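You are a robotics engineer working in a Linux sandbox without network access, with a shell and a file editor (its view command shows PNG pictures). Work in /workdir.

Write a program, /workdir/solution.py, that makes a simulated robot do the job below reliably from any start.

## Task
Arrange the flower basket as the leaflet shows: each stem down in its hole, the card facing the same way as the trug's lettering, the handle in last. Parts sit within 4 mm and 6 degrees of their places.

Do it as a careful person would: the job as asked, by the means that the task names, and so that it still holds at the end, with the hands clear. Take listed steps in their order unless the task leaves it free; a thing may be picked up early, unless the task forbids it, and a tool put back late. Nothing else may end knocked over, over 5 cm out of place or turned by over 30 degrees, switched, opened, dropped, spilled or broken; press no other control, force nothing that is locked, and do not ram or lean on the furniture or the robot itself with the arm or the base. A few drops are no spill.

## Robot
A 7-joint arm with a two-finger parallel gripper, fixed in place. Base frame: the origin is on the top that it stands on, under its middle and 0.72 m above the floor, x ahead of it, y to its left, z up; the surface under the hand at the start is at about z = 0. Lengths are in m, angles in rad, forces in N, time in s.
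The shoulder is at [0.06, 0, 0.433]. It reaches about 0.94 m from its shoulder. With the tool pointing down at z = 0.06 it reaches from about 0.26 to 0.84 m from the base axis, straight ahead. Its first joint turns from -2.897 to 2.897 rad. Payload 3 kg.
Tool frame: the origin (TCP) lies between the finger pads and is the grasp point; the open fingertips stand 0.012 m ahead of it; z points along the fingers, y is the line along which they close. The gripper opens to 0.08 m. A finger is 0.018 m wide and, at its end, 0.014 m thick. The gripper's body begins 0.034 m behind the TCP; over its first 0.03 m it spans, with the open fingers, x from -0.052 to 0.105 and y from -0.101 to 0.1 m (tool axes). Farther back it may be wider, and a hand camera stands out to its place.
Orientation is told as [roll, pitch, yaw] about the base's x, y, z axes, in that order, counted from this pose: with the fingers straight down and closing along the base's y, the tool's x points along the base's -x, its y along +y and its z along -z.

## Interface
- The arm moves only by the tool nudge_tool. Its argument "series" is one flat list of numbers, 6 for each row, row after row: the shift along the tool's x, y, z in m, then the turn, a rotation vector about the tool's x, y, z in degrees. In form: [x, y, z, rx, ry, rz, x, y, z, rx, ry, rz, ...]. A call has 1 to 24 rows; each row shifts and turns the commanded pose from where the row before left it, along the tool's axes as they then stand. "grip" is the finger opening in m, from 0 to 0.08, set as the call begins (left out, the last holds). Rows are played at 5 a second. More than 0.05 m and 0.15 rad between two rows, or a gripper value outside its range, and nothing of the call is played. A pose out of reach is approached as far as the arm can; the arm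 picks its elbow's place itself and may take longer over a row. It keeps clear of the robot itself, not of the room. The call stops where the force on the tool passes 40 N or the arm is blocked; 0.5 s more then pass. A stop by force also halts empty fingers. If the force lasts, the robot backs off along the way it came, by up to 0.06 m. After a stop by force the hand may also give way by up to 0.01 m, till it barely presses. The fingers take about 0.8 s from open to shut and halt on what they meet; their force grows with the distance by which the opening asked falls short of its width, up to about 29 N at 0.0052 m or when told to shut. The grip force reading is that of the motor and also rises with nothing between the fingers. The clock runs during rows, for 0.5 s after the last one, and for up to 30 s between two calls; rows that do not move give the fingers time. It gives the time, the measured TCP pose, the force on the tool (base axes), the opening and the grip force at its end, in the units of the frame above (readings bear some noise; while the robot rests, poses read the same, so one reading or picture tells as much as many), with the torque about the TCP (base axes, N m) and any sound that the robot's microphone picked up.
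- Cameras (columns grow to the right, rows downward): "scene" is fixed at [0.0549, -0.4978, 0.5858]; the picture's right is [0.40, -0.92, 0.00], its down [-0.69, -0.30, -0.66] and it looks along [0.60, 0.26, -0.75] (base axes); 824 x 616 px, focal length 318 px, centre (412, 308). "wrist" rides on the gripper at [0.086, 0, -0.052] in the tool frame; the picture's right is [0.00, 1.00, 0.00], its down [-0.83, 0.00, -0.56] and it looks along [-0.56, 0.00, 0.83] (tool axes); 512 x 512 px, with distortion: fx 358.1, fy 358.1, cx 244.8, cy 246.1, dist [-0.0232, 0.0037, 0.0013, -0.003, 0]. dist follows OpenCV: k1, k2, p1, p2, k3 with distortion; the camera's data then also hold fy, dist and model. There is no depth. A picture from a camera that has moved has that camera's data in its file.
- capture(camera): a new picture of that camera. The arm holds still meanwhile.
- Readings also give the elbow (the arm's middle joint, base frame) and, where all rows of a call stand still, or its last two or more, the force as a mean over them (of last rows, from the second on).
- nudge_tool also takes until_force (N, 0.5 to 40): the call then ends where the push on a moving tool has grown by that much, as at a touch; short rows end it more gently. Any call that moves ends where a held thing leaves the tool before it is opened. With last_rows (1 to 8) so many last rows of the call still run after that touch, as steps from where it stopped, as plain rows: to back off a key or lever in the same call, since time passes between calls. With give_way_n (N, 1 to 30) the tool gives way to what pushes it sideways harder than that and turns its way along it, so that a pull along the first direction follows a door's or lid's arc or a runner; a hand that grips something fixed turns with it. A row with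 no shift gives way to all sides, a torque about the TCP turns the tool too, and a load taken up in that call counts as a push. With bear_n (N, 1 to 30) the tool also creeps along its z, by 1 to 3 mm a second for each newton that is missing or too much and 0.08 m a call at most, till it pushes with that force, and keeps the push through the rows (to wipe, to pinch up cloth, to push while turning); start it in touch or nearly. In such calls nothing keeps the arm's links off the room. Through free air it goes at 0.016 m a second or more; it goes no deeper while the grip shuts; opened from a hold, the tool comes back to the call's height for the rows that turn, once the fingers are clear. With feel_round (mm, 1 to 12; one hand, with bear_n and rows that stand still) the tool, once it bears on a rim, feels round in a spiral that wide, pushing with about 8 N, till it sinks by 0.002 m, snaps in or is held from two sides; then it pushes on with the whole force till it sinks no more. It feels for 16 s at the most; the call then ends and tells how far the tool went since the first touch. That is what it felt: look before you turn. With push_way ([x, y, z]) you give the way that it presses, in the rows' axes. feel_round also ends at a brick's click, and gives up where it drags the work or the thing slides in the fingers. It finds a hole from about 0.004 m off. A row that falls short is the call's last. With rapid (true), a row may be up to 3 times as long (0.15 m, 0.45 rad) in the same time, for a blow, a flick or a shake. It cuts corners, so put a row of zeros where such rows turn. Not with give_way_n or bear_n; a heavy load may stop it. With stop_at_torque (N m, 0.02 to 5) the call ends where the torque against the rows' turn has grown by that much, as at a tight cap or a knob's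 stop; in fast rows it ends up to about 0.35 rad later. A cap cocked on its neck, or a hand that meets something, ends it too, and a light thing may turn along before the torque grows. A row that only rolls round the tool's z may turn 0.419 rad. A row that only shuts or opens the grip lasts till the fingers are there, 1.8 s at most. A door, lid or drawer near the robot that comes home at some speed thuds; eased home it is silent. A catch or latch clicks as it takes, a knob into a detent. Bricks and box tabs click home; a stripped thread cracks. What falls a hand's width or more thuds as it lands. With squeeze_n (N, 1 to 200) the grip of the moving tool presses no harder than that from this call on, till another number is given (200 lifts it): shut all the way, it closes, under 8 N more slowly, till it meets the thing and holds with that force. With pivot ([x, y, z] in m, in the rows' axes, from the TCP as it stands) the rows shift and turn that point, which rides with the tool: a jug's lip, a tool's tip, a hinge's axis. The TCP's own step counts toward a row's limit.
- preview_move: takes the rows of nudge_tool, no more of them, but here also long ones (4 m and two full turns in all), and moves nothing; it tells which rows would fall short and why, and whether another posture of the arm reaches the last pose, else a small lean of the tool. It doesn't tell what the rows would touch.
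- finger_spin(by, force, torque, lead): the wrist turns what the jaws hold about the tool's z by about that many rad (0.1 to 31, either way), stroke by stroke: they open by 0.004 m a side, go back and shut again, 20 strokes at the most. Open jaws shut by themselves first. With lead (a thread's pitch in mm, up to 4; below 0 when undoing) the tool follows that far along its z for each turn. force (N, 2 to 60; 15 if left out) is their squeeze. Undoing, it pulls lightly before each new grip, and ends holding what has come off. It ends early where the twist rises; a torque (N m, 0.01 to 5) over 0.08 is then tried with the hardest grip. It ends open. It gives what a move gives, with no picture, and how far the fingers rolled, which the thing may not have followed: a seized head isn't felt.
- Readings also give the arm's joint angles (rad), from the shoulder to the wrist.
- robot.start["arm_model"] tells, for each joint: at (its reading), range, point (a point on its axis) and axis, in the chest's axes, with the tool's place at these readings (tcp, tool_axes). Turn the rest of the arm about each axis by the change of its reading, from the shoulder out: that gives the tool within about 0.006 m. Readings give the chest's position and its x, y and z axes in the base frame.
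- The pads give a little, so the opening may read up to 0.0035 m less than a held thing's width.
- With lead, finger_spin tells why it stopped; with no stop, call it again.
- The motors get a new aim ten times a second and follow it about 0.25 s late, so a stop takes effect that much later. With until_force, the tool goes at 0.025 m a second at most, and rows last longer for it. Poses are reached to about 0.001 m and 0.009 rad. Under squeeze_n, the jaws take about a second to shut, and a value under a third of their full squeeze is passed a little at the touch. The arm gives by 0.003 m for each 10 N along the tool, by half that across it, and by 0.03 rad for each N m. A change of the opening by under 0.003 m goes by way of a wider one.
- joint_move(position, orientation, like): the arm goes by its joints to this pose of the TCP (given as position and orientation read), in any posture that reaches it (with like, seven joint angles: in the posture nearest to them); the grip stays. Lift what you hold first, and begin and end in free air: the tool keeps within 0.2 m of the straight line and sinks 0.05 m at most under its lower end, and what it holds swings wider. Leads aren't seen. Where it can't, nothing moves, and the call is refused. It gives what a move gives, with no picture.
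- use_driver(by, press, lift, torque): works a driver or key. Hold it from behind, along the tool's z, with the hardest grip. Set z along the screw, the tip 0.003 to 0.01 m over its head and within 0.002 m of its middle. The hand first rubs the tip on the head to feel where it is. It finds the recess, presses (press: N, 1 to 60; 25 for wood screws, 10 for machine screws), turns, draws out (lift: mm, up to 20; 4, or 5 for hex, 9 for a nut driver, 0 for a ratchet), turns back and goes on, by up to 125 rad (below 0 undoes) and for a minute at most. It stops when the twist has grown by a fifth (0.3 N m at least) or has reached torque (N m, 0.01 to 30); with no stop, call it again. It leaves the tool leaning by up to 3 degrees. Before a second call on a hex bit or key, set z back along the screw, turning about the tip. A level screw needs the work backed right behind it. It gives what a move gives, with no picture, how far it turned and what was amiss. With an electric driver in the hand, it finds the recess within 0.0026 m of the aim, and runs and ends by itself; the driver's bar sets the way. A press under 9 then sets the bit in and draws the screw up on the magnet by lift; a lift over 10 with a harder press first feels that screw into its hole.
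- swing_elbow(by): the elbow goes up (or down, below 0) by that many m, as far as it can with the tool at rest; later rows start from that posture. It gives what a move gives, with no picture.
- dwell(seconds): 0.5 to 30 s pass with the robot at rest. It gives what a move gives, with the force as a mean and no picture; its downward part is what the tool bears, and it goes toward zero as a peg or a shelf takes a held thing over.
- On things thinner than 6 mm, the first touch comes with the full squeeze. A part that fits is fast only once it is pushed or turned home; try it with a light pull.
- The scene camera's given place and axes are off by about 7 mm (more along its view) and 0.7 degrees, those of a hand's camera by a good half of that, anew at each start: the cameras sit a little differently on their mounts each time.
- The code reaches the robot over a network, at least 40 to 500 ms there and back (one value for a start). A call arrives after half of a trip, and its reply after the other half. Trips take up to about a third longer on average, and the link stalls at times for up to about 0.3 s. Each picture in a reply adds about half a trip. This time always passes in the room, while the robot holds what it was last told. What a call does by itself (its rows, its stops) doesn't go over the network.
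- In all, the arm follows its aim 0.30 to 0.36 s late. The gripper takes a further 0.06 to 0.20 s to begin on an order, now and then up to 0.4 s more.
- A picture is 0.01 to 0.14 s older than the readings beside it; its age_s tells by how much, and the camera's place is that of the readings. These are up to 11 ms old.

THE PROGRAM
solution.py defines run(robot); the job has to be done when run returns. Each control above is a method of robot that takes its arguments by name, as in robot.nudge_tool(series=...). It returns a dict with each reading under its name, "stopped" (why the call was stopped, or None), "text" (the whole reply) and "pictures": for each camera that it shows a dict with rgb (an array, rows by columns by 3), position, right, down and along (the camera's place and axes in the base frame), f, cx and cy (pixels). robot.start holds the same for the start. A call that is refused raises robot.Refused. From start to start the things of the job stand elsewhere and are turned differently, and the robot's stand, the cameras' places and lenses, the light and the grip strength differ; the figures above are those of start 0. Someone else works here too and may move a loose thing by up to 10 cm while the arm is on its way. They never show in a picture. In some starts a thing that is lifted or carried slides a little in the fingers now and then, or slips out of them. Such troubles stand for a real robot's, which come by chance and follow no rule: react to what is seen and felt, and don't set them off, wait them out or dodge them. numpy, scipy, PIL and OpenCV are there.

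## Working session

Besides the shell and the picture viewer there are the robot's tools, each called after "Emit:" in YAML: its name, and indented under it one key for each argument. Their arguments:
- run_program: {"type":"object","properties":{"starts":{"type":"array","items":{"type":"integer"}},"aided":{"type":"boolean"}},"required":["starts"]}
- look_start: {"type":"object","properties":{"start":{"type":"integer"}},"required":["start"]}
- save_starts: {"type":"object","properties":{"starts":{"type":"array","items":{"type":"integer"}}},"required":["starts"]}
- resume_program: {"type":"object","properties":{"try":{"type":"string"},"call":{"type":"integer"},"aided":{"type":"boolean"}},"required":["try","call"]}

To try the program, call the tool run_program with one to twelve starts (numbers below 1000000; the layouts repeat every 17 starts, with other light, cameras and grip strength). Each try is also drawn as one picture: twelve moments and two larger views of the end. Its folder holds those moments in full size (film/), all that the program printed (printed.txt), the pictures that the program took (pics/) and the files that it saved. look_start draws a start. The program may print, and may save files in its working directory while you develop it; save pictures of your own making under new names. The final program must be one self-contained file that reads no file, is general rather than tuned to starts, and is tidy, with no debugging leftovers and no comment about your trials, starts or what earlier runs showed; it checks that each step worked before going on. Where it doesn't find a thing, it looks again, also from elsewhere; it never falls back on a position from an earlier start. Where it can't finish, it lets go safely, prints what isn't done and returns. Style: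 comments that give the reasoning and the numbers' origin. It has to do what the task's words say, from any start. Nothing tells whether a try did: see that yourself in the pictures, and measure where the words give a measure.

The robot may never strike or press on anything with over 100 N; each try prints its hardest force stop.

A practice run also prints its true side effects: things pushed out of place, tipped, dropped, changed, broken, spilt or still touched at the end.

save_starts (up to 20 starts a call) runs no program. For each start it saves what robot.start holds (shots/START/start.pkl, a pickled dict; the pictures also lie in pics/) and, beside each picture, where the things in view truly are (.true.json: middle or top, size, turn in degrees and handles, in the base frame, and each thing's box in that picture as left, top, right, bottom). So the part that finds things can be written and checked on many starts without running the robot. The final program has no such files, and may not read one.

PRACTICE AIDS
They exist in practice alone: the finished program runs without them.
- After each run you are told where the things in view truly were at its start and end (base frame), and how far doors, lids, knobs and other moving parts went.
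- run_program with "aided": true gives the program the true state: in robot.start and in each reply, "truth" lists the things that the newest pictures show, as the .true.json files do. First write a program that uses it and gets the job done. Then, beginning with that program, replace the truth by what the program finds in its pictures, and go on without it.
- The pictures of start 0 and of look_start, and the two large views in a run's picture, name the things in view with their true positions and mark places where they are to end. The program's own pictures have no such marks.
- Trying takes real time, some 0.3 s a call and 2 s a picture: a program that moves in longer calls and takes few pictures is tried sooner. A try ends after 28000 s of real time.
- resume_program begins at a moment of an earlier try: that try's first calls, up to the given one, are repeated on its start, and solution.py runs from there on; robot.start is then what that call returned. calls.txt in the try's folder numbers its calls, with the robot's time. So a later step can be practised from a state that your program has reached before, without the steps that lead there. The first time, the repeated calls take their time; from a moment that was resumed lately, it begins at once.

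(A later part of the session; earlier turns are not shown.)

```bash
cd /workdir; cat parts/90_hand.py parts/95_job.py parts/99_run.py
```

```text
# ---------------------------------------------------------------------------------------------
# The hand: picking up, setting in and laying down.
# ---------------------------------------------------------------------------------------------

TOUCH = 4  # N: well over the force reading's noise of 1 N, and harmless to foam and wire


class Feeler:
    """Works out where a hole is from the heights at which a tip lands round it: on the chamfer it
    lands the deeper the nearer it is. Offsets are along and across the way in which a held thing
    can slide between the pads; the camera measures that way to 2.5 mm, the other to 1 mm."""

    STEP = 0.0004

    def __init__(self, slot):
        self.slot = slot
        self.x, self.y, self.z = np.meshgrid(*(np.arange(-count, count + 1) * self.STEP for count in (25, 12, 15)),
                                             indexing="ij")
        self.odds = (1 + ((self.x / 0.0025) ** 2 + (self.y / 0.001) ** 2 + (self.z / 0.002) ** 2) / 4) ** -3

    def best(self):
        """The offset at which the tip is most likely to go in."""
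        odds = ndimage.gaussian_filter(self.odds.sum(2), 0.6 * self.slot.play / self.STEP, mode="constant")
        at = np.unravel_index(odds.argmax(), odds.shape)
        return np.array([self.x[at][0], self.y[at][0]])

    def landed(self, offset, depth):
        off = np.hypot(self.x - offset[0], self.y - offset[1])
        misfit = (np.maximum(self.slot.chamfer - off, 0) + self.z - depth) / 0.0005
        self.odds *= (0.03 + ramp(off, self.slot.play, 0.001)) * (1 + misfit ** 2 / 4) ** -2.5


class Hand:
    """Handles one thing at a time, and raises a Mishap where a step is not as it should be."""

    def __init__(self, arm, eyes, world):
        self.arm, self.eyes, self.world = arm, eyes, world
        self.hold = self.grasp = None  # grasp: the tool's pose in the held thing's frame
        self.gripped = 0.0             # the width that the fingers read when they took it
        self.doubted = np.zeros(6)     # the two ends of the last thing that seemed to have moved

    def _carry(self, thing, grasp):
        self.world.held, self.grasp = thing, grasp
        own = inverse(grasp) if thing else None
        self.arm.load = Thing(thing.kind, own).balls(np.eye(4)) if thing else NO_BALLS
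        self.eyes.held = [carry(own, part.points) for part in thing.kind.parts] if thing else []

    def keep(self):
        """Makes sure that the held thing is still between the fingers."""
        if self.world.held and "left the tool" in (self.arm.stopped or ""):
            self.arm.grip(0)  # from a gentle squeeze they would be slow to show it
        if self.world.held and self.arm.width < 0.3 * self.gripped:
            name = self.world.held.kind.name
            self._carry(None, None)
            raise Mishap(f"the {name} slipped out", self.arm.tool[:3, 3])

    def _go(self, joints, stops):
        """Goes to the first of some stops, if need be by way of a higher place; tells whether it could."""
        arm, obstacles = self.arm, self.world.obstacles()
        for _ in range(2):
            arrived = arm.go(joints, stops, obstacles, 6)
            self.keep()
            if arrived:
                return True
            arm.withdraw(obstacles, 0.2)
            self.keep()
        return False

    # -- Picking up ----------------------------------------------------------------------------

    def _check(self, thing):
        """Makes sure that a thing has not been moved. One picture may mislead, so it is overruled
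        if a search has since found the thing at the same place again."""
        ends = np.append(thing.frame[:3, 3], thing.anchor)
        if not self.world.stays(thing, [self.eyes.snap()]) and norm(ends - self.doubted) > 0.005:
            self.doubted = ends
            self.world.things.remove(thing)
            raise Mishap(f"the {thing.kind.name} is no longer where it was", thing.anchor)

    def pick(self, thing, hold, move):
        arm, world, name = self.arm, self.world, thing.kind.name
        arm.withdraw(world.obstacles())
        arm.grip(hold.opening)
        if not self._go(move.joints, move.stops):
            raise Mishap(f"the arm found no way to the {name}")
        planned = thing.frame
        self._check(thing)
        before, at, after = thing.frame @ inverse(planned) @ np.array(move.stops)
        self.eyes.pictures.clear()
        if arm.line(before, shifted(at, 0.2 * (before - at)[:3, 3]), step=0.005, rest=0, until_force=TOUCH):
            arm.line(at, step=0.0025, until_force=TOUCH)
        reached = gap_between(at, arm.tool)[0] < 0.004
        if reached and lies_flat(thing) and not arm.stopped:
            arm.shift(-0.01 * UP, step=0.0005, until_force=TOUCH)
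        off = inverse(at) @ arm.tool
        note("reached", thing, np.round(1000 * off[:3, 3], 1), arm.force)
        # The pads give by up to 3.5 mm, and a chenille head squeezes to under half its width.
        if not reached or not 0.2 * hold.width < arm.grip(0, hold.squeeze) < hold.width + 0.003:
            note("no grip", arm.width)
            arm.grip(hold.opening)
            arm.line(before, step=0.01)
            world.things.remove(thing)
            raise Mishap(f"the fingers did not get the {name}", thing.anchor)
        note("gripped", arm.width, hold.width)
        world.things.remove(thing)
        self.hold, self.gripped = hold, arm.width
        self._carry(thing, hold.tool @ pose(off[:3, 3] * (1, 0, 1)))  # the fingers centre it
        free = arm.line(shifted(arm.aim, (after - at)[:3, 3]), step=0.004, until_force=3 * TOUCH)
        self.keep()
        if not free:
            self.let_go(arm.tool @ inverse(self.grasp))
            raise Mishap(f"the {name} did not come free", thing.anchor)
        if hold.squeeze < FULL and not hold.rough:
            arm.grip(0)
        arm.withdraw(world.obstacles())
        self.keep()

    def _gauge(self):
        """Takes a picture, and measures in it how the held thing sits; tells whether that is sure."""
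        arm, picture = self.arm, self.eyes.shoot()
        thing = Thing(self.world.held.kind, arm.tool @ inverse(self.grasp))
        middles, halves, _ = hand_boxes(arm.width, body=False)
        fingers = Obstacles([Shape(list(zip(arm.tool @ pose(middles), halves)))])
        gauge = gauge_flower if thing.kind in FLOWERS else gauge_rigid
        pivot = pose(self.hold.point, self.grasp[:3, :3])
        frame, sure = gauge(thing, pivot, picture, fingers)
        change = inverse(thing.frame @ pivot) @ frame @ pivot
        note("gauge", thing, Thing(thing.kind, frame), np.round(1000 * change[:3, 3], 1), np.round(np.degrees(turn_of(change[:3, :3])), 1), arm.width)
        self._carry(self.world.held, inverse(frame) @ arm.tool)
        self.eyes.keep(picture)
        return sure

    # -- Setting down --------------------------------------------------------------------------

    def let_go(self, frame):
        """Opens the fingers just enough, and draws them back; the thing is then taken to be at frame."""
        arm, thing = self.arm, self.world.held
        arm.grip(self.hold.width + RELEASE)
        self._carry(None, None)
        arm.line(backed(arm.aim, 0.04), step=0.008, until_force=2 * TOUCH)
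        thing.frame = frame
        self.world.things.append(thing)
        self.eyes.pictures.clear()

    def _plan(self, goals, costs):
        move = best_setting(self.arm, self.world.held.kind, goals, costs, self.grasp, self.hold.width,
                            self.world.obstacles())
        if move is None:
            raise Mishap(f"there is no room to set the {self.world.held.kind.name} down as it is held")
        return move

    def _show(self, move):
        """Gauges the held thing close to where it is to go, with none of the other things behind
        its lower end and, if that can be, with the trug in view. Tells whether the gauge is sure."""
        arm, hover, kind = self.arm, move.stops[0], self.world.held.kind
        obstacles, screens = self.world.obstacles(), self.world.screens()
        offsets = np.concatenate([length * cone(0, 0.6, 1.1, count=8) for length in (0.04, 0.08, 0.13)])
        tools = shifted(hover, offsets)
        gaps = np.minimum(obstacles.hand_gap(tools, hand_boxes(arm.width)), obstacles.load_gap(tools, arm.load))
        costs = np.where(gaps > 0.008, 4 * norm(offsets) + 20 * np.maximum(0.03 - gaps, 0), np.inf)
        probes = lattice(0, 0, np.linspace(-0.015, 0.03, 10)) if kind in STEMS else kind.marks[-1][1]
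        trug = carry(self.world.one(TRUG).frame, TRUG.marks[0][1])
        for index in np.flatnonzero(np.isfinite(costs)):
            points, eye = carry(tools[index] @ inverse(self.grasp), probes), carry(tools[index], self.eyes.mount[:3, 3])
            behind = points + np.geomspace(0.01, 0.5, 30)[:, None, None] * unit(points - eye)
            costs[index] += 3 * (screens.point_gap(behind).min(0) < 0.005).mean() \
                - (2 if kind is BRICK else 0.5) * self.eyes.in_view(tools[index], trug)
        for index in cheapest(costs)[:8]:
            joints = arm.follows(move.joints, [hover, tools[index]], obstacles)
            if joints is not None:
                self._go(joints, [tools[index], *move.stops])
                break
        self.eyes.pictures.clear()
        return self._gauge()

    def set_in(self, basket, slot):
        """Brings the held thing over a slot, feels it in, and lets go. If the basket seems to have
        moved, or the thing does not go in, it takes a closer look and tries again."""
        for attempt in range(3):
            if attempt:
                self.world.review(basket.goal(slot)[:3, 3])
                self.keep()
            sure = self._show(self._plan(*basket.goals(slot)))
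            move = self._plan(*basket.goals(slot))
            if not self._go(move.joints, move.stops):
                continue
            own = inverse(basket.goal(slot)) @ move.stops[1] @ inverse(self.grasp)
            self.eyes.snap()
            if (basket.stays(self.eyes.pictures) or attempt) and self._feel_in(slot, basket.goal(slot) @ own, own[2, 3], sure):
                return self.let_go(basket.goal(slot) @ shifted(own, -own[2, 3] * UP))
        raise Mishap(f"the {slot.kind.name} did not go into its place")

    def _feel_in(self, slot, goal, short, sure):
        """Lowers the held thing to a goal that is short of home; tells whether it went in. Where
        it lands on the rim, it is lifted and tried where the hole is then likeliest. A tip that
        the camera is not sure of may miss the brick altogether, so it must touch the hole's bottom."""
        arm, feeler, tip = self.arm, Feeler(slot), inverse(self.grasp)[:3, 3]
        along, mouth = across(arm.tool[:3, 1])[0], goal[:3, 3] + (slot.depth - short) * UP
        axes = np.array([along, np.cross(UP, along), -UP])
        clear, probing = 0.005, not sure and short < 0.001
        for _ in range(6):
            above = shifted(goal @ self.grasp, feeler.best() @ axes[:2] + (slot.depth - short + clear) * UP)
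            if arm.line(above, step=0.005, until_force=slot.push):
                arm.trim(above, tip)
                note("above", Thing(slot.kind, arm.tool @ inverse(self.grasp)))
                for way, step, rest in ((clear + 0.006, 0.001, 0), (slot.depth - short - 0.006, 0.002, 1), (0.007, 0.001, 1))[:2 + probing]:
                    if not arm.shift(-way * UP, step=step, rest=rest, until_force=slot.push):
                        break
            self.keep()
            *offset, depth = axes @ (carry(arm.tool, tip) - mouth)
            note("felt", Thing(slot.kind, arm.tool @ inverse(self.grasp)), np.round(1000 * np.array(offset), 1), "depth", 1000 * depth, "of", slot.depth - short, arm.force, probing, bool(arm.stopped))
            # The chamfers end 4 mm down, and the height in the fingers is good to about 3 mm.
            if depth > (0.009 if slot.kind in STEMS else slot.depth - 0.008):
                if not probing or arm.stopped and depth > slot.depth - 0.005:
                    return True
                break
            if depth < -0.008:
                break  # something else is in the way
            feeler.landed(offset, depth)
            clear = max(0.003, 0.003 - depth)
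            arm.shift((clear + depth) * UP, step=0.005, rest=0)
        arm.line(shifted(goal @ self.grasp, (slot.depth - short + 0.02) * UP), step=0.008)
        return False

    def put_down(self, goals, costs):
        """Sets the held thing on the table at the best of some goals, and finds how it came to rest."""
        arm, world, thing = self.arm, self.world, self.world.held
        move = self._plan(goals, costs)
        if not self._go(move.joints, move.stops):
            raise Mishap(f"the arm found no way to put the {thing.kind.name} down")
        if arm.line(shifted(move.stops[1], 0.008 * UP), step=0.005, until_force=TOUCH):
            arm.line(move.stops[1], step=0.001, until_force=TOUCH)
        self.keep()
        self.let_go(move.stops[1] @ inverse(self.grasp))
        if not world.confirm(thing):
            world.things.remove(thing)
            raise Mishap(f"the {thing.kind.name} is not where it was put", thing.anchor)


# ---------------------------------------------------------------------------------------------
# The job: which part goes next, and what has to be moved first.
# ---------------------------------------------------------------------------------------------

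EASY = 2.2  # a transfer that costs more is so awkward that laying the flower down anew is safer
TRIES = 10  # for each of the leaflet's places
DROP = 0.008  # where the fingers would touch the table first, they let go of a flower this high


def resting(kind, yaw):
    """How a flower comes to lie on the table, with its head over the origin."""
    return lying(kind, np.zeros(3), yaw, tip_floor=None if kind in ROSES else 0)


class Job:
    def __init__(self, robot):
        self.arm = Arm(robot)
        self.eyes = Eyes(robot, self.arm)
        self.world = World(self.arm, self.eyes)
        self.basket, self.hand = Basket(self.world), Hand(self.arm, self.eyes, self.world)
        self.laid = Counter()  # how often each flower has been laid down anew
        self.lost = Counter()  # how often the part for each slot has had to be searched for
        self.failed = []       # the tool's poses in the picks that went wrong

    # -- Choosing ------------------------------------------------------------------------------

    def grips(self, thing, rough):
        """The grips of a thing. One failure may be chance; with more, grips like it cost much more."""
        pairs = grips(thing, rough)
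        tools, counts = np.reshape([tool for _, tool in pairs], (-1, 4, 4)), np.zeros(len(pairs))
        for failed in self.failed * bool(pairs):
            length, angle = gap_between(failed, tools)
            counts += (length < 0.03) & (angle < 0.3)
        return [(hold._replace(cost=hold.cost + 0.3 * count ** 2), tool) for (hold, tool), count in zip(pairs, counts)]

    def transfer(self, thing, slot, vary=False):
        """The cost, the hold and the pick that bring a thing straight to a slot, or None."""
        obstacles, pairs = self.world.obstacles(thing), self.grips(thing, rough=False)
        if vary and pairs:
            pairs = varied(thing, pairs, obstacles)
        return pairs and best_transfer(self.arm, thing, pairs, *self.basket.goals(slot), obstacles,
                                       lambda hold: unseen_tip(hold) * (thing.kind in STEMS))

    def any_pick(self, thing, obstacles, to_lay=False):
        """A hold and a pick, however rough, that get a thing off its place, or None; if asked,
        one in which the hand stays over the table as it lays the thing down."""
        pairs = self.grips(thing, rough=True)
        if to_lay:
            frames = twins(thing.kind, shifted(resting(thing.kind, 0), (0.5, 0, DROP)))
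            pairs = [(hold, tool) for hold, tool in pairs if workable(frames @ hold.tool, 0.001).any()]
        return pairs and (next(picks(self.arm, thing, pairs, obstacles), None)
                          or next(picks(self.arm, thing, varied(thing, pairs, obstacles), obstacles), None))

    def resting_places(self, kind, avoid=()):
        """Frames in which a flower can be laid on free table and be taken again with a good hold,
        and their costs. Only the table between the base and the things is sure to be there."""
        world, axes = self.world, self.world.one(LEAFLET).frame
        known = carry(inverse(axes), np.vstack([np.zeros(3)] + [thing.points for thing in world.things]))
        low, high = known.min(0)[:2] + 0.02, known.max(0)[:2] - 0.02
        spots = carry(axes, lattice(*(np.arange(a, b, 0.025) for a, b in zip(low, high)), 0))
        obstacles = Obstacles(world.obstacles().shapes + self.basket.to_come())
        around = Obstacles(obstacles.shapes[1:])  # all but the table
        spots = spots[(around.point_gap(spots + 0.01 * UP) > 0.035) & (np.abs(norm(spots) - 0.55) < 0.27)]
        balls = Thing(kind, np.eye(4)).balls(np.eye(4))[::3]
        usual = hold_at(np.mean(kind.drum[:2]) * UP, 0, 2 * kind.drum[2] + 0.016, 0, lean=45)
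        goals, goal_costs = [], []
        # The hold decides which headings the arm can serve, so each heading offers its best places.
        for yaw in np.arange(12) * np.pi / 6:
            frames = shifted(resting(kind, yaw), spots)
            tips = carry(inverse(axes), frames[:, :3, 3])[:, :2]
            frames = frames[((tips > low) & (tips < high)).all(1)]
            tools, free = frames @ usual.tool, around.load_gap(frames, balls)
            gaps = np.minimum(*(around.hand_gap(backed(tools, by), hand_boxes(usual.opening)) for by in (0, BACK_OFF)))
            costs = np.where((free > 0.015) & (gaps > 0.008), 15 * (0.06 - free) + 20 * np.maximum(0.03 - gaps, 0), np.inf)
            for place in avoid:
                costs += 10 * np.maximum(0.3 - norm((frames[:, :3, 3] - place)[:, :2]), 0)
            own = cheapest(costs)[:75:3]
            costs = costs[own] + (self.arm.reachable(tools[own], obstacles, effort=0)[1] if len(own) else 0)
            for best, (height, extra) in itertools.product(cheapest(costs)[:4], ((0.001, 0), (DROP, 1))):
                goals += list(twins(kind, shifted(frames[own[best]], height * UP)))
                goal_costs += [costs[best] + extra] * (len(goals) - len(goal_costs))
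        return np.reshape(goals, (-1, 4, 4)), np.array(goal_costs)

    # -- Doing ---------------------------------------------------------------------------------

    @contextlib.contextmanager
    def holding(self, thing, hold, move):
        """Picks a thing up; the pick counts as failed unless all that follows it goes well."""
        self.failed.append(move.stops[1])
        self.hand.pick(thing, hold, move)
        yield
        self.failed.pop()

    def lay_anew(self, thing, avoid=(), depth=0):
        """Moves a flower to free table, and before it one that is in its way; tells whether it could."""
        found = self.any_pick(thing, self.world.obstacles(thing), to_lay=True)
        if found:
            note("LAY ANEW", thing, nm(found[0]), found[1].cost)
            with self.holding(thing, *found):
                self.hand.put_down(*self.resting_places(thing.kind, avoid))
            self.laid[thing] += 1
            return True
        return depth < 2 and self.make_way(thing, avoid, depth)

    def make_way(self, thing, avoid=(), depth=0):
        """Moves the nearest flower without which a thing can be picked up; tells whether it could."""
        near = sorted((other for other in self.basket.loose(*FLOWERS)
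                       if other is not thing and norm(other.middle - thing.middle) < 0.3),
                      key=lambda other: norm(other.middle - thing.middle))
        for group in [[other] for other in near[:4]] + [near]:
            if group and self.any_pick(thing, self.world.obstacles(thing, *group)):
                return any(self.lay_anew(other, (*avoid, thing.middle), depth + 1) for other in group)
        return False

    def save_hemmed_in(self):
        """Moves the flowers that the growing basket would put out of reach."""
        world, basket = self.world, self.basket
        for thing in basket.loose(*FLOWERS):
            if not self.laid[thing] and Obstacles([world.one(TRUG).shape()]).point_gap(thing.points).min() < 0.2:
                last = [slot for slot in STEPS if slot.kind is thing.kind][-1]
                now = world.obstacles(thing)
                if not self.any_pick(thing, Obstacles(now.shapes + basket.to_come(last))) and self.any_pick(thing, now):
                    self.lay_anew(thing)

    def advance(self, slot):
        """Fills a slot, or does one thing that brings that nearer."""
        world, loose = self.world, self.basket.loose(slot.kind)
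        if not loose:
            self.lost[slot] += 1
            if self.lost[slot] > 2:
                raise Trouble(f"no {slot.kind.name} can be found")
            raise Mishap(f"no {slot.kind.name} was found", world.one(TRUG).anchor)
        # A fallen card or handle may have to go by way of its block.
        fallen = slot.kind in STANDS and not loose[0].upright
        for goal, vary in itertools.product([slot, STANDS[slot.kind]] if fallen else [slot], (False, True)):
            plans = [(*plan, thing) for thing in loose for plan in [self.transfer(thing, goal, vary)] if plan]
            cost, hold, pick, thing = min(plans, key=lambda plan: plan[0], default=(np.inf, None, None, None))
            note("PLAN", goal.name, cost, thing, hold and nm(hold))
            if cost > EASY and slot.kind in FLOWERS and not (thing and self.laid[thing]) \
                    and any(self.lay_anew(each) for each in sorted(loose, key=self.laid.__getitem__)):
                return
            if plans:
                with self.holding(thing, hold, pick):
                    self.hand.set_in(self.basket, goal)
                return self.basket.inspect(thing)
        if not any(self.make_way(thing) for thing in loose):
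            raise Mishap(f"the {slot.kind.name} is out of the hand's reach", loose[0].anchor)

    def empty_hand(self):
        """Puts back what a mishap has left in the hand."""
        self.hand.keep()
        thing = self.world.held
        if thing and thing.kind in STANDS:
            self.hand.set_in(self.basket, STANDS[thing.kind])
        elif thing:
            back = twins(thing.kind, thing.frame)
            goals, costs = self.resting_places(thing.kind) if thing.kind in FLOWERS else (back[:0], [])
            self.hand.put_down(np.concatenate([goals, back]), np.append(costs, [10] * len(back)))

    def build(self):
        """Takes the leaflet's steps in their order; a part that has come out again goes back first."""
        tries, checked, places, begun = Counter(), None, (), False
        while True:
            try:
                for place in places:
                    self.world.review(place)
                places, undone = (), self.basket.undone()
                tries[tuple(undone[:1])] += 1
                if max(tries.values()) > TRIES:
                    raise Trouble("a step failed too often")
                self.empty_hand()
                if not begun:
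                    self.save_hemmed_in()
                    begun = True
                # The whole basket is checked before the handle closes it, and again at the end.
                if len(undone) < 2 and checked != undone:
                    checked = undone
                    self.basket.inspect(*[self.basket.filling(each) for each in STEPS if each not in undone])
                elif undone:
                    self.advance(undone[0])
                else:
                    return
            except Mishap as mishap:
                print(f"Trying again: {mishap}.")
                note("MISHAP", mishap)
                places = mishap.places

    def finish(self):
        """Leaves the hand empty and clear of everything."""
        for _ in range(2):
            with contextlib.suppress(Mishap, Trouble):
                self.empty_hand()
        if self.world.held:  # with no better place for it, it goes down till it touches
            self.arm.shift(-self.arm.lowest(self.arm.aim) * UP, step=0.005, until_force=TOUCH)
            self.hand.let_go(self.arm.tool @ inverse(self.hand.grasp))
        self.arm.withdraw(self.world.obstacles(), 0.25)


def run(robot):
    job = Job(robot)
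    try:
        job.world.survey()
        job.build()
    except (Trouble, robot.Refused) as trouble:
        print(f"Giving up: {trouble}.")
    finally:
        job.finish()
    undone = job.basket.undone() if job.world.all_of(TRUG) else STEPS
    print("Not done: " + "; ".join(slot.name for slot in undone) if undone else "The basket is arranged.")
```

```bash
cd /workdir; cat parts/82_basket.py parts/85_plan.py
```

```text
# ---------------------------------------------------------------------------------------------
# The basket: the leaflet's steps, and whether they are done.
# ---------------------------------------------------------------------------------------------

# A part's place in the trug's frame; how deep it sits there; how far off the middle it still
# goes in, and how far off it still lands on the chamfer; and the push (N) that tells a landing.
Slot = namedtuple("Slot", "name kind place depth play chamfer push")
STEMS = (CARD, *FLOWERS)


def hole(kind, column, row):
    name = f"{kind.name} in hole {column + 3} of the {'back' if row > 0 else 'front'} row"
    place = (column * HOLE_PITCH, row * HOLE_ROW, TRUG_FLOOR + BRICK_TOP - HOLE_DEPTH)
    # A soft head gives way in the fingers, so that its stem slides in from farther off.
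    return Slot(name, kind, place, HOLE_DEPTH, 0.0012 if kind is CARD else 0.0025, 0.0042, 5)


# The leaflet: the brick; red, pink, card, pink, red in front; lavender, daisy, sunflower, daisy,
# lavender behind; the handle. Within a row, what is lower or more hemmed in goes first.
STEPS = (Slot("brick in the trug", BRICK, (0, 0, TRUG_FLOOR), 0.038, 0.0016, 0.0028, 5),
         hole(CARD, 0, -1), hole(PINK_ROSE, -1, -1), hole(PINK_ROSE, 1, -1),
         hole(RED_ROSE, -2, -1), hole(RED_ROSE, 2, -1),
         hole(DAISY, -1, 1), hole(DAISY, 1, 1), hole(SUNFLOWER, 0, 1),
         hole(LAVENDER, -2, 1), hole(LAVENDER, 2, 1),
         Slot("handle in the trug", HANDLE, (0, 0, 0.022), 0.028, 0.0012, 0.004, 6))
# The blocks on the handle board, where the card and the handle can stand to be taken anew.
STANDS = {kind: Slot(f"{kind.name} in its block", kind, place, HOLE_DEPTH, 0.0012, 0.004, 5)
          for kind, place in HOMES.items()}


class Basket:
    def __init__(self, world):
        self.world = world

    def goal(self, slot):
        """A part's frame when it is home. The brick has some play, so its holes go by itself."""
        if slot in STANDS.values():
            return self.world.one(BOARD).frame @ pose(slot.place)
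        trug = self.world.one(TRUG).frame
        brick = self.filling(STEPS[0]) if slot.kind in STEMS else None
        if not brick:
            return trug @ pose(slot.place)
        frame = brick.frame if brick.frame[:3, 0] @ trug[:3, 0] > 0 else brick.frame @ HALF_TURN
        return pose(carry(frame, slot.place - TRUG_FLOOR * UP), trug[:3, :3])

    def goals(self, slot):
        """Frames at which the fingers may let go of a part, and their costs. A stem that is 10 mm
        into its hole drops home by itself, which leaves the hand more room; the card could turn."""
        goal = self.goal(slot)
        frames = goal @ pose(rotation=yaws(15)) if slot is STANDS[CARD] else twins(slot.kind, goal)
        shorts = {0: 0, 0.007: 0.15, 0.014: 0.4} if slot.kind in FLOWERS else {0: 0}
        return (np.concatenate([shifted(frames, short * UP) for short in shorts]),
                np.repeat(list(shorts.values()), len(frames)))

    def filling(self, slot):
        """The thing that is home in a slot, or None. The task allows 4 mm and 6 degrees. A flower
        is judged by its head: in its hole it leans by 4 degrees at most, or 10 mm."""
        goal = self.goal(slot)
        for thing in self.world.all_of(slot.kind):
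            if slot.kind in FLOWERS:
                home = thing.upright and norm((thing.anchor - Thing(slot.kind, goal).anchor) * (0.5, 0.5, 1)) < 0.006
            else:
                length, angle = gap_between(thing.frame, twins(slot.kind, goal))
                home = length[0] < 0.004 and angle.min() < np.radians(5.5)
            if home:
                return thing
        return None

    def undone(self):
        return [slot for slot in STEPS if not self.filling(slot)]

    def loose(self, *kinds):
        home = [self.filling(slot) for slot in STEPS]
        return [thing for thing in self.world.all_of(*kinds) if thing not in home]

    def to_come(self, before=None):
        """The shapes of the parts that are still to be set in, up to a slot."""
        return [Thing(slot.kind, self.goal(slot)).shape()
                for slot in itertools.takewhile(lambda slot: slot is not before, self.undone())]

    def stays(self, pictures):
        """Whether the trug and its brick are where they were; small changes are taken up."""
        world = self.world
        return all(world.stays(thing, pictures) for thing in (world.one(TRUG), self.filling(STEPS[0])) if thing)

    def inspect(self, *things):
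        """Looks at parts that have been set in, and measures those that have a way to face."""
        world, place = self.world, self.world.one(TRUG).anchor
        all_views = [world.near_views(thing, 1 if thing.kind in FLOWERS else 2) for thing in things]
        if not self.stays(showing(world.eyes.pictures, place)[:4]):
            raise Mishap("the trug is no longer where it was", place)
        for thing, views in zip(things, all_views):
            if not world.stays(thing, views):
                world.things.remove(thing)
                raise Mishap(f"the {thing.kind.name} is not in its place", thing.anchor)


# ---------------------------------------------------------------------------------------------
# Holds: the ways in which the fingers can take each kind of thing.
# ---------------------------------------------------------------------------------------------

# In the thing's frame: the tool, and the point that is gripped. Then the width between the shut
# fingers, the opening to come with, and a cost for how much less sure this hold is than the
# best. A rough hold serves only to move a thing aside. Last, the squeeze to take it with.
Hold = namedtuple("Hold", "tool point width opening cost rough squeeze", defaults=(FULL,))


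def backed(tools, by):
    return tools @ pose((0, 0, -by))


def hold_at(point, width, opening, cost, lean=0, roll=0, turn=0, depth=0.0, rough=False):
    """A hold on a point that lies depth ahead of the TCP. From above and closing along y, the
    tool is turned about z, rolled about x and then leans about its own y (degrees); a positive
    lean lowers the camera. The pads end 12 mm ahead of the TCP, so depth costs more and more."""
    turn, roll, lean = np.radians((turn, roll, lean))
    rotation = spin(turn * UP) @ spin((roll, 0, 0)) @ spin((0, -lean, 0)) @ TOOL_DOWN
    return Hold(backed(pose(point, rotation), depth), np.array(point, float), width, opening,
                cost + 8000 * depth ** 2, rough)


def flower_holds(kind, stems, tips):
    """Across the head; across the stem at some heights, and roughly at some near the tip; and on
    the head's rim with the last 12 mm of the fingers, gently or it pops out."""
    low, high, radius = kind.drum
    head, holds = (0, 0, (low + high) / 2), []
    for lean, side in itertools.product((0, 20, 35, 45, 55, 65, 75, 90, 105, 120, 135), (1, -1)):
        holds += [hold_at(head, 2 * radius, 2 * radius + spare, 0.004 * lean + 35 * (0.016 - spare),
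                          side * lean, depth=depth, rough=lean > 90)
                  for depth in (0, 0.004, 0.008, 0.011)[:3 + (kind is LAVENDER)] for spare in (0.016, 0.008)]
        holds += [hold_at((0, 0, z), 2 * STEM, opening, 0.2 + 0.004 * lean + 35 * (0.02 - opening),
                          side * lean, depth=depth, rough=lean > 105 or z in tips)
                  for z in (stems + tips) * (lean > 50) for depth in (0.003, 0.008) for opening in (0.02, 0.012)]
    low, cost = (low - 0.008, 2.2) if kind in ROSES else (low, 1.6)  # on so small a head they meet the calyx
    return holds + [hold_at((0, 0, (low + high) / 2), high - low, high - low + spare,
                            cost - 8000 * radius ** 2 + 35 * (0.016 - spare),
                            roll=roll, depth=radius, rough=True)._replace(squeeze=GENTLE)
                    for roll in (90, -90) for spare in (0.016, 0.008) if kind is not LAVENDER]


def brick_holds():
    """Across its top edge: the trug's sides come up to 20 mm under that."""
    return [hold_at((x, 0, 0.054), 0.054, opening, 12 * abs(x) + 0.01 * abs(lean) + 30 * (OPEN - opening),
                    lean, depth=depth)
            for x in (0, -0.025, 0.025, -0.05, 0.05, -0.07, 0.07) for depth in (0, 0.007)
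            for lean in (0, -12, 12, -24, 24, -36, 36, -50, 50) for opening in (OPEN, 0.066)]


def card_holds():
    """By its edges or by its faces."""
    return [hold_at((0, -0.0013, 0.066), width, width + 0.018, cost + 0.004 * abs(lean), side * lean,
                    turn=turn + half, depth=depth)
            for width, turn, cost in ((0.04, 90, 0), (0.0026, 0, 0.3)) for half in (0, 180)
            for lean in (0, 9, 16, 25, 35, 45, 60, 75) for side in (1, -1) for depth in (0, 0.006, 0.011)]


def handle_holds():
    """On its wrap, which has eight flats: between two of them it would turn in the fingers."""
    return [hold_at((0, 0, BAR_Z), 2 * WRAP, 0.04, 0.004 * abs(roll) + 0.01 * abs(lean), lean, roll, depth=depth)
            for roll in (0, -45, 45, -90, 90) for lean in (0, -15, 15, -30, 30, -45, 45) for depth in (0, 0.004, 0.008)]


def self_clear(kind, holds):
    """The holds in which only the pads touch the thing."""
    itself = Obstacles([kind.shape])
    return [hold for hold in holds if itself.hand_gap(hold.tool[None], hand_boxes(hold.opening), 0.001) > -0.001]


HOLDS = {kind: self_clear(kind, holds) for kind, holds in {
    **{rose: flower_holds(rose, (0.034,), (0.014,)) for rose in ROSES},
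    DAISY: flower_holds(DAISY, (0.05, 0.072), (0.03,)),
    SUNFLOWER: flower_holds(SUNFLOWER, (0.07, 0.1), (0.04,)), LAVENDER: flower_holds(LAVENDER, (0.07,), ()),
    BRICK: brick_holds(), CARD: card_holds(), HANDLE: handle_holds()}.items()}
# A card that lies flat is too thin to aim at: the fingers stop over its edges and feel for the table.
OVER_FLAT_CARD = [hold_at((0, -0.0013, 0.063), 0.04, 0.054, 0.03 * (90 - lean) - 6000 * depth ** 2, side * lean,
                          turn=turn, depth=depth)
                  for turn in (90, 270) for lean in (90, 75) for side in (1, -1) for depth in (0.014, 0.017)]


def lies_flat(thing):
    return thing.kind is CARD and abs(thing.frame[2, 1]) > 0.95


def unseen_tip(hold):
    """A cost for holds in which the camera cannot check the tip that is to find a hole: it sees
    from 0 to 69 degrees off the tool's z, and the head hides what lies behind it."""
    eye = carry(hold.tool, (0.086, 0, -0.052))
    x, _, z = -eye @ hold.tool[:3, :3]
    return 0.7 * (not 0.03 < np.arctan2(-x, z) < 1.15 or norm(eye[:2]) < 0.25 * eye[2])


# ---------------------------------------------------------------------------------------------
# Planning: choosing a hold with which a thing can be both picked up and set where it is to go.
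# ---------------------------------------------------------------------------------------------

# The tool's poses before, at and after a pick or a setting down, and the posture at the first.
Move = namedtuple("Move", "cost joints stops")
BACK_OFF, HOVER, RELEASE = 0.06, 0.052, 0.009
ROOMY = 0.005  # a gap that costs nothing


def twins(kind, frame):
    """The frames that stand for the same pose of a thing. A flower's begin with y level."""
    if kind in FLOWERS:
        level, third = across(frame[:3, 2])
        return pose(frame[:3, 3], np.column_stack([-third, level, frame[:3, 2]]) @ yaws(15))
    return frame @ pose(rotation=yaws(360 if kind is CARD else 180))


def narrowest(ways, openings, obstacles, least=0.0):
    """The hand's narrowest gap along each of some ways, up to ROOMY. Once it is under least, the
    rest of a way is left out."""
    gaps, openings = np.full(len(ways[0]), ROOMY), np.broadcast_to(openings, len(ways[0]))
    for opening, way in itertools.product(np.unique(openings), ways):
        left = (gaps > least) & (openings == opening)
        if left.any():
            gaps[left] = np.minimum(gaps[left], obstacles.hand_gap(way[left], hand_boxes(opening), ROOMY))
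    return gaps


def tightness(gaps):
    return np.where(gaps > 0, 100 * (ROOMY - gaps), np.inf)


def workable(tools, least=0.0):
    """A quick first test: the shut hand is over the table, the fingers point no more than 20
    degrees upward, and the wrist, 0.21 m behind them, is within the arm's 0.8 m."""
    middles, halves, room = hand_boxes(0.01)
    lowest = tools[:, 2, :3] @ middles.T - np.abs(tools[:, 2, :3]) @ halves.T - room
    return (tools[:, 2, 3] + lowest.min(1) > least) & (tools[:, 2, 2] < 0.35) \
        & (norm(carry(tools, (0, 0, -0.21)) - (0.06, 0, 0.433)) < 0.795)


def moves(arm, tools, costs, stops_of, obstacles, most):
    """Yields the index and the Move of poses that the arm can work at, the cheaper ones first.
    For an index, stops_of gives the stops with the arm as it is on coming and on going, or None."""
    order = cheapest(costs)[:most]
    for first in range(0, len(order), 40):
        batch = order[first:first + 40]
        joints, strain = arm.reachable(tools[batch], obstacles, effort=0.02)
        for best in cheapest(costs[batch] + strain)[:20]:
            stops, coming, going = stops_of(batch[best])
            if stops is None:
                continue
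            ends = [arm.follows(joints[best], [stops[1], end], obstacles) for end in stops[::2]]
            if all(posture is not None and next(each.exits(posture, end, obstacles), None)
                   for each, posture, end in zip((coming, going), ends, stops[::2])):
                yield batch[best], Move(costs[batch[best]] + strain[best], ends[0], stops)


def turned(point, axis, angles):
    """The motions that turn things about a line."""
    return pose(point, spin(np.multiply.outer(angles, axis))) @ pose(-point)


def grips(thing, rough):
    """Pairs of a hold and the tool's pose for it on a thing where it is, with or without the rough
    ones. Fingers may also come askew, by up to 45 degrees and with a wider opening, at the card's
    faces or, roughly, at a flower that lies. They swing a thin thing into line as they shut. By
    its edges they may tip the card over the 4 degrees of play in its hole, for 2 cm more reach."""
    frames, found, is_flower = twins(thing.kind, thing.frame), [], thing.kind in FLOWERS
    for hold in OVER_FLAT_CARD if lies_flat(thing) else HOLDS[thing.kind]:
        if hold.rough and not rough:
            continue
        point, thin = carry(thing.frame, hold.point), hold.width < 0.015
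        askew = rough and not thing.upright and hold.opening - hold.width < 0.01 if is_flower \
            else thing.kind is CARD and thin
        for angle in (0, 0.38, -0.38, 0.76, -0.76)[:5 if askew else 1]:
            wider = (0.022 if hold.width < 0.025 else 0.008) * np.tan(abs(angle))
            own = hold._replace(opening=round(hold.opening + wider, 3), cost=hold.cost + 1.5 * abs(angle))
            tools = turned(point, UP, angle) @ frames @ hold.tool
            for frame, tool in zip(*(each[workable(tools, -0.004)] for each in (frames, tools))):
                found.append((own if thin or not angle else own._replace(tool=inverse(frame) @ tool, rough=True), tool))
        if thing.kind is CARD and thing.upright and not thin:
            tools = turned(thing.frame[:3, 3] + HOLE_DEPTH / 2 * UP, thing.frame[:3, 1], (-0.07, 0.07)) @ thing.frame @ hold.tool
            found += [(hold._replace(cost=hold.cost + 1, squeeze=GENTLE), tool) for tool in tools[workable(tools)]]
    return found


def varied(thing, pairs, obstacles):
    """For a thing in a tight corner: holds that lie between the listed ones, by small random
    changes to those that come nearest to fitting."""
    chance, found = np.random.default_rng(0), []
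    tools, openings = np.array([tool for _, tool in pairs]), [hold.opening for hold, _ in pairs]
    gaps = narrowest([tools], openings, obstacles, -1)
    for index in np.argsort([0.003 * hold.cost for hold, _ in pairs] - gaps)[:60]:
        hold, tool = pairs[index]
        is_flower, point = thing.kind in FLOWERS, carry(thing.frame, hold.point)
        for lean, roll, swing, side, depth in chance.uniform(-1, 1, (40, 5)):
            change = turned(carry(inverse(hold.tool), hold.point), (0, 1, 0), 0.13 * lean) \
                @ pose((0.005 * side, 0, 0.002 * depth))
            swung = turned(point, UP, 0.15 * swing * is_flower) \
                @ turned(point, thing.frame[:3, 2], 0.13 * roll * is_flower)
            found.append((hold._replace(tool=hold.tool @ change, cost=hold.cost + 0.2), swung @ tool @ change))
    return found


def approaches(thing, tools, openings, obstacles):
    """For each pose the direction that the open hand best comes from, and a cost. That is along
    the fingers if it can be; their gap is a slot, so it may also be aslant."""
    itself, costs, comes = Obstacles([thing.shape()]), np.full(len(tools), np.inf), np.zeros((len(tools), 3))
    own = np.flatnonzero(workable(tools))
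    own = own[narrowest([tools[own]], openings[own], obstacles) > 0]
    for direction in -np.concatenate([cone(0), cone(0.5, count=8), cone(1.1, count=2)]):
        slant = 0.5 * np.arccos(-direction[2])
        left = own[costs[own] > slant + 0.3]
        come = tools[left, :3, :3] @ direction
        ways = [shifted(tools[left], by * come) for by in (BACK_OFF, 0.02, 0, 0.008, 0.04)]
        cost = tightness(narrowest(ways, openings[left], obstacles)) + slant
        clear = np.flatnonzero(cost < costs[left])
        clear = clear[narrowest([way[clear] for way in ways], openings[left[clear]], itself, -0.001) > -0.001]
        costs[left[clear]], comes[left[clear]] = cost[clear], come[clear]
    return comes, costs


def picks(arm, thing, pairs, obstacles, extra=lambda hold: 0):
    """Yields holds with the Move that picks a thing up in them; extra gives each a further cost."""
    holds, tools = [hold for hold, _ in pairs], np.reshape([tool for _, tool in pairs], (-1, 4, 4))
    comes, costs = approaches(thing, tools, np.array([hold.opening for hold in holds]), obstacles)
    costs += 1.5 * np.abs(tools[:, 2, 1]) * (not thing.upright)  # best with both fingers equally low
    for index in np.flatnonzero(np.isfinite(costs)):
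        costs[index] += holds[index].cost + extra(holds[index])
    touching = min(obstacles.load_gap(thing.frame[None], thing.balls(thing.frame))[0], 0)

    def stops_of(index):
        """What stands in a hole leaves straight up, by 5 mm more than the hole is deep; anything
        else may also leave as the hand came. It may not run into more than it touches now."""
        tool, hold = tools[index], holds[index]
        load = Thing(thing.kind, inverse(hold.tool)).balls(np.eye(4))
        in_hole = thing.upright and thing.kind is not BRICK
        for leave in [0.033 * UP] if in_hole else [0.04 * UP, BACK_OFF * comes[index]]:
            way = shifted(tool, np.linspace(0, 1, 5)[:, None] * leave)
            if leave[2] > 0.01 and obstacles.hand_gap(way, hand_boxes(hold.width)).min() > 0 \
                    and obstacles.load_gap(way, load).min() > touching - 0.003:
                return ([shifted(tool, BACK_OFF * comes[index]), tool, way[-1]],
                        arm.holding(hold.opening, NO_BALLS), arm.holding(hold.width, load))
        return None, None, None

    for index, move in moves(arm, tools, costs, stops_of, obstacles, 480):
        yield holds[index], move


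def setting(goals, grasp, width, obstacles):
    """The tool's poses that bring a thing held at grasp to each of some goals, and their costs."""
    tools = goals @ grasp
    costs, own = np.full(len(tools), np.inf), workable(tools)
    if width < 0.005:  # a head that drops on fingers that held its stem is dragged along by them
        own &= (goals[:, 2, 2] < 0.7) | (goals[:, 2, 3] < goals[:, 2, 3].min(initial=1) + 0.001)
    ways = [backed(tools[own], by) for by in (0, 0.015, 0.04)] + [shifted(tools[own], up * UP) for up in (0.02, HOVER)]
    costs[own] = tightness(narrowest(ways, min(width + RELEASE, OPEN), obstacles))
    return tools, costs


def best_setting(arm, kind, goals, costs, grasp, width, obstacles):
    """The Move that sets a thing held at grasp at the best of some goals, or None."""
    tools, tight = setting(goals, grasp, width, obstacles)
    arms = arm.holding(width, Thing(kind, np.eye(4)).balls(grasp)), arm.holding(width + RELEASE, NO_BALLS)

    def stops_of(index):
        return [shifted(tools[index], HOVER * UP), tools[index], backed(tools[index], 0.04)], *arms

    return next((move for _, move in moves(arm, tools, costs + tight, stops_of, obstacles, 120)), None)


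def best_transfer(arm, thing, pairs, goals, costs, obstacles, extra):
    """The cost, the hold and the pick that serve best to bring a thing to one of some goals, or
    None. Of the first three holds that work at both ends it takes the cheapest."""
    rough, settings, found = {}, {}, []

    def at_goal(hold):
        key = hold.tool.tobytes()
        if key not in rough:
            rough[key] = (costs + setting(goals, hold.tool, hold.width, obstacles)[1]).min()
        return rough[key] + extra(hold)

    for hold, pick in itertools.islice(picks(arm, thing, pairs, obstacles, at_goal), 40):
        key = hold.tool.tobytes()
        if key not in settings:
            settings[key] = best_setting(arm, thing.kind, goals, costs, hold.tool, hold.width, obstacles)
            if settings[key]:
                found.append((pick.cost - rough[key] + settings[key].cost, hold, pick))
        if len(found) > 2 or found and pick.cost > found[0][0] + 0.3:
            break
    return min(found, key=lambda each: each[0], default=None)
```

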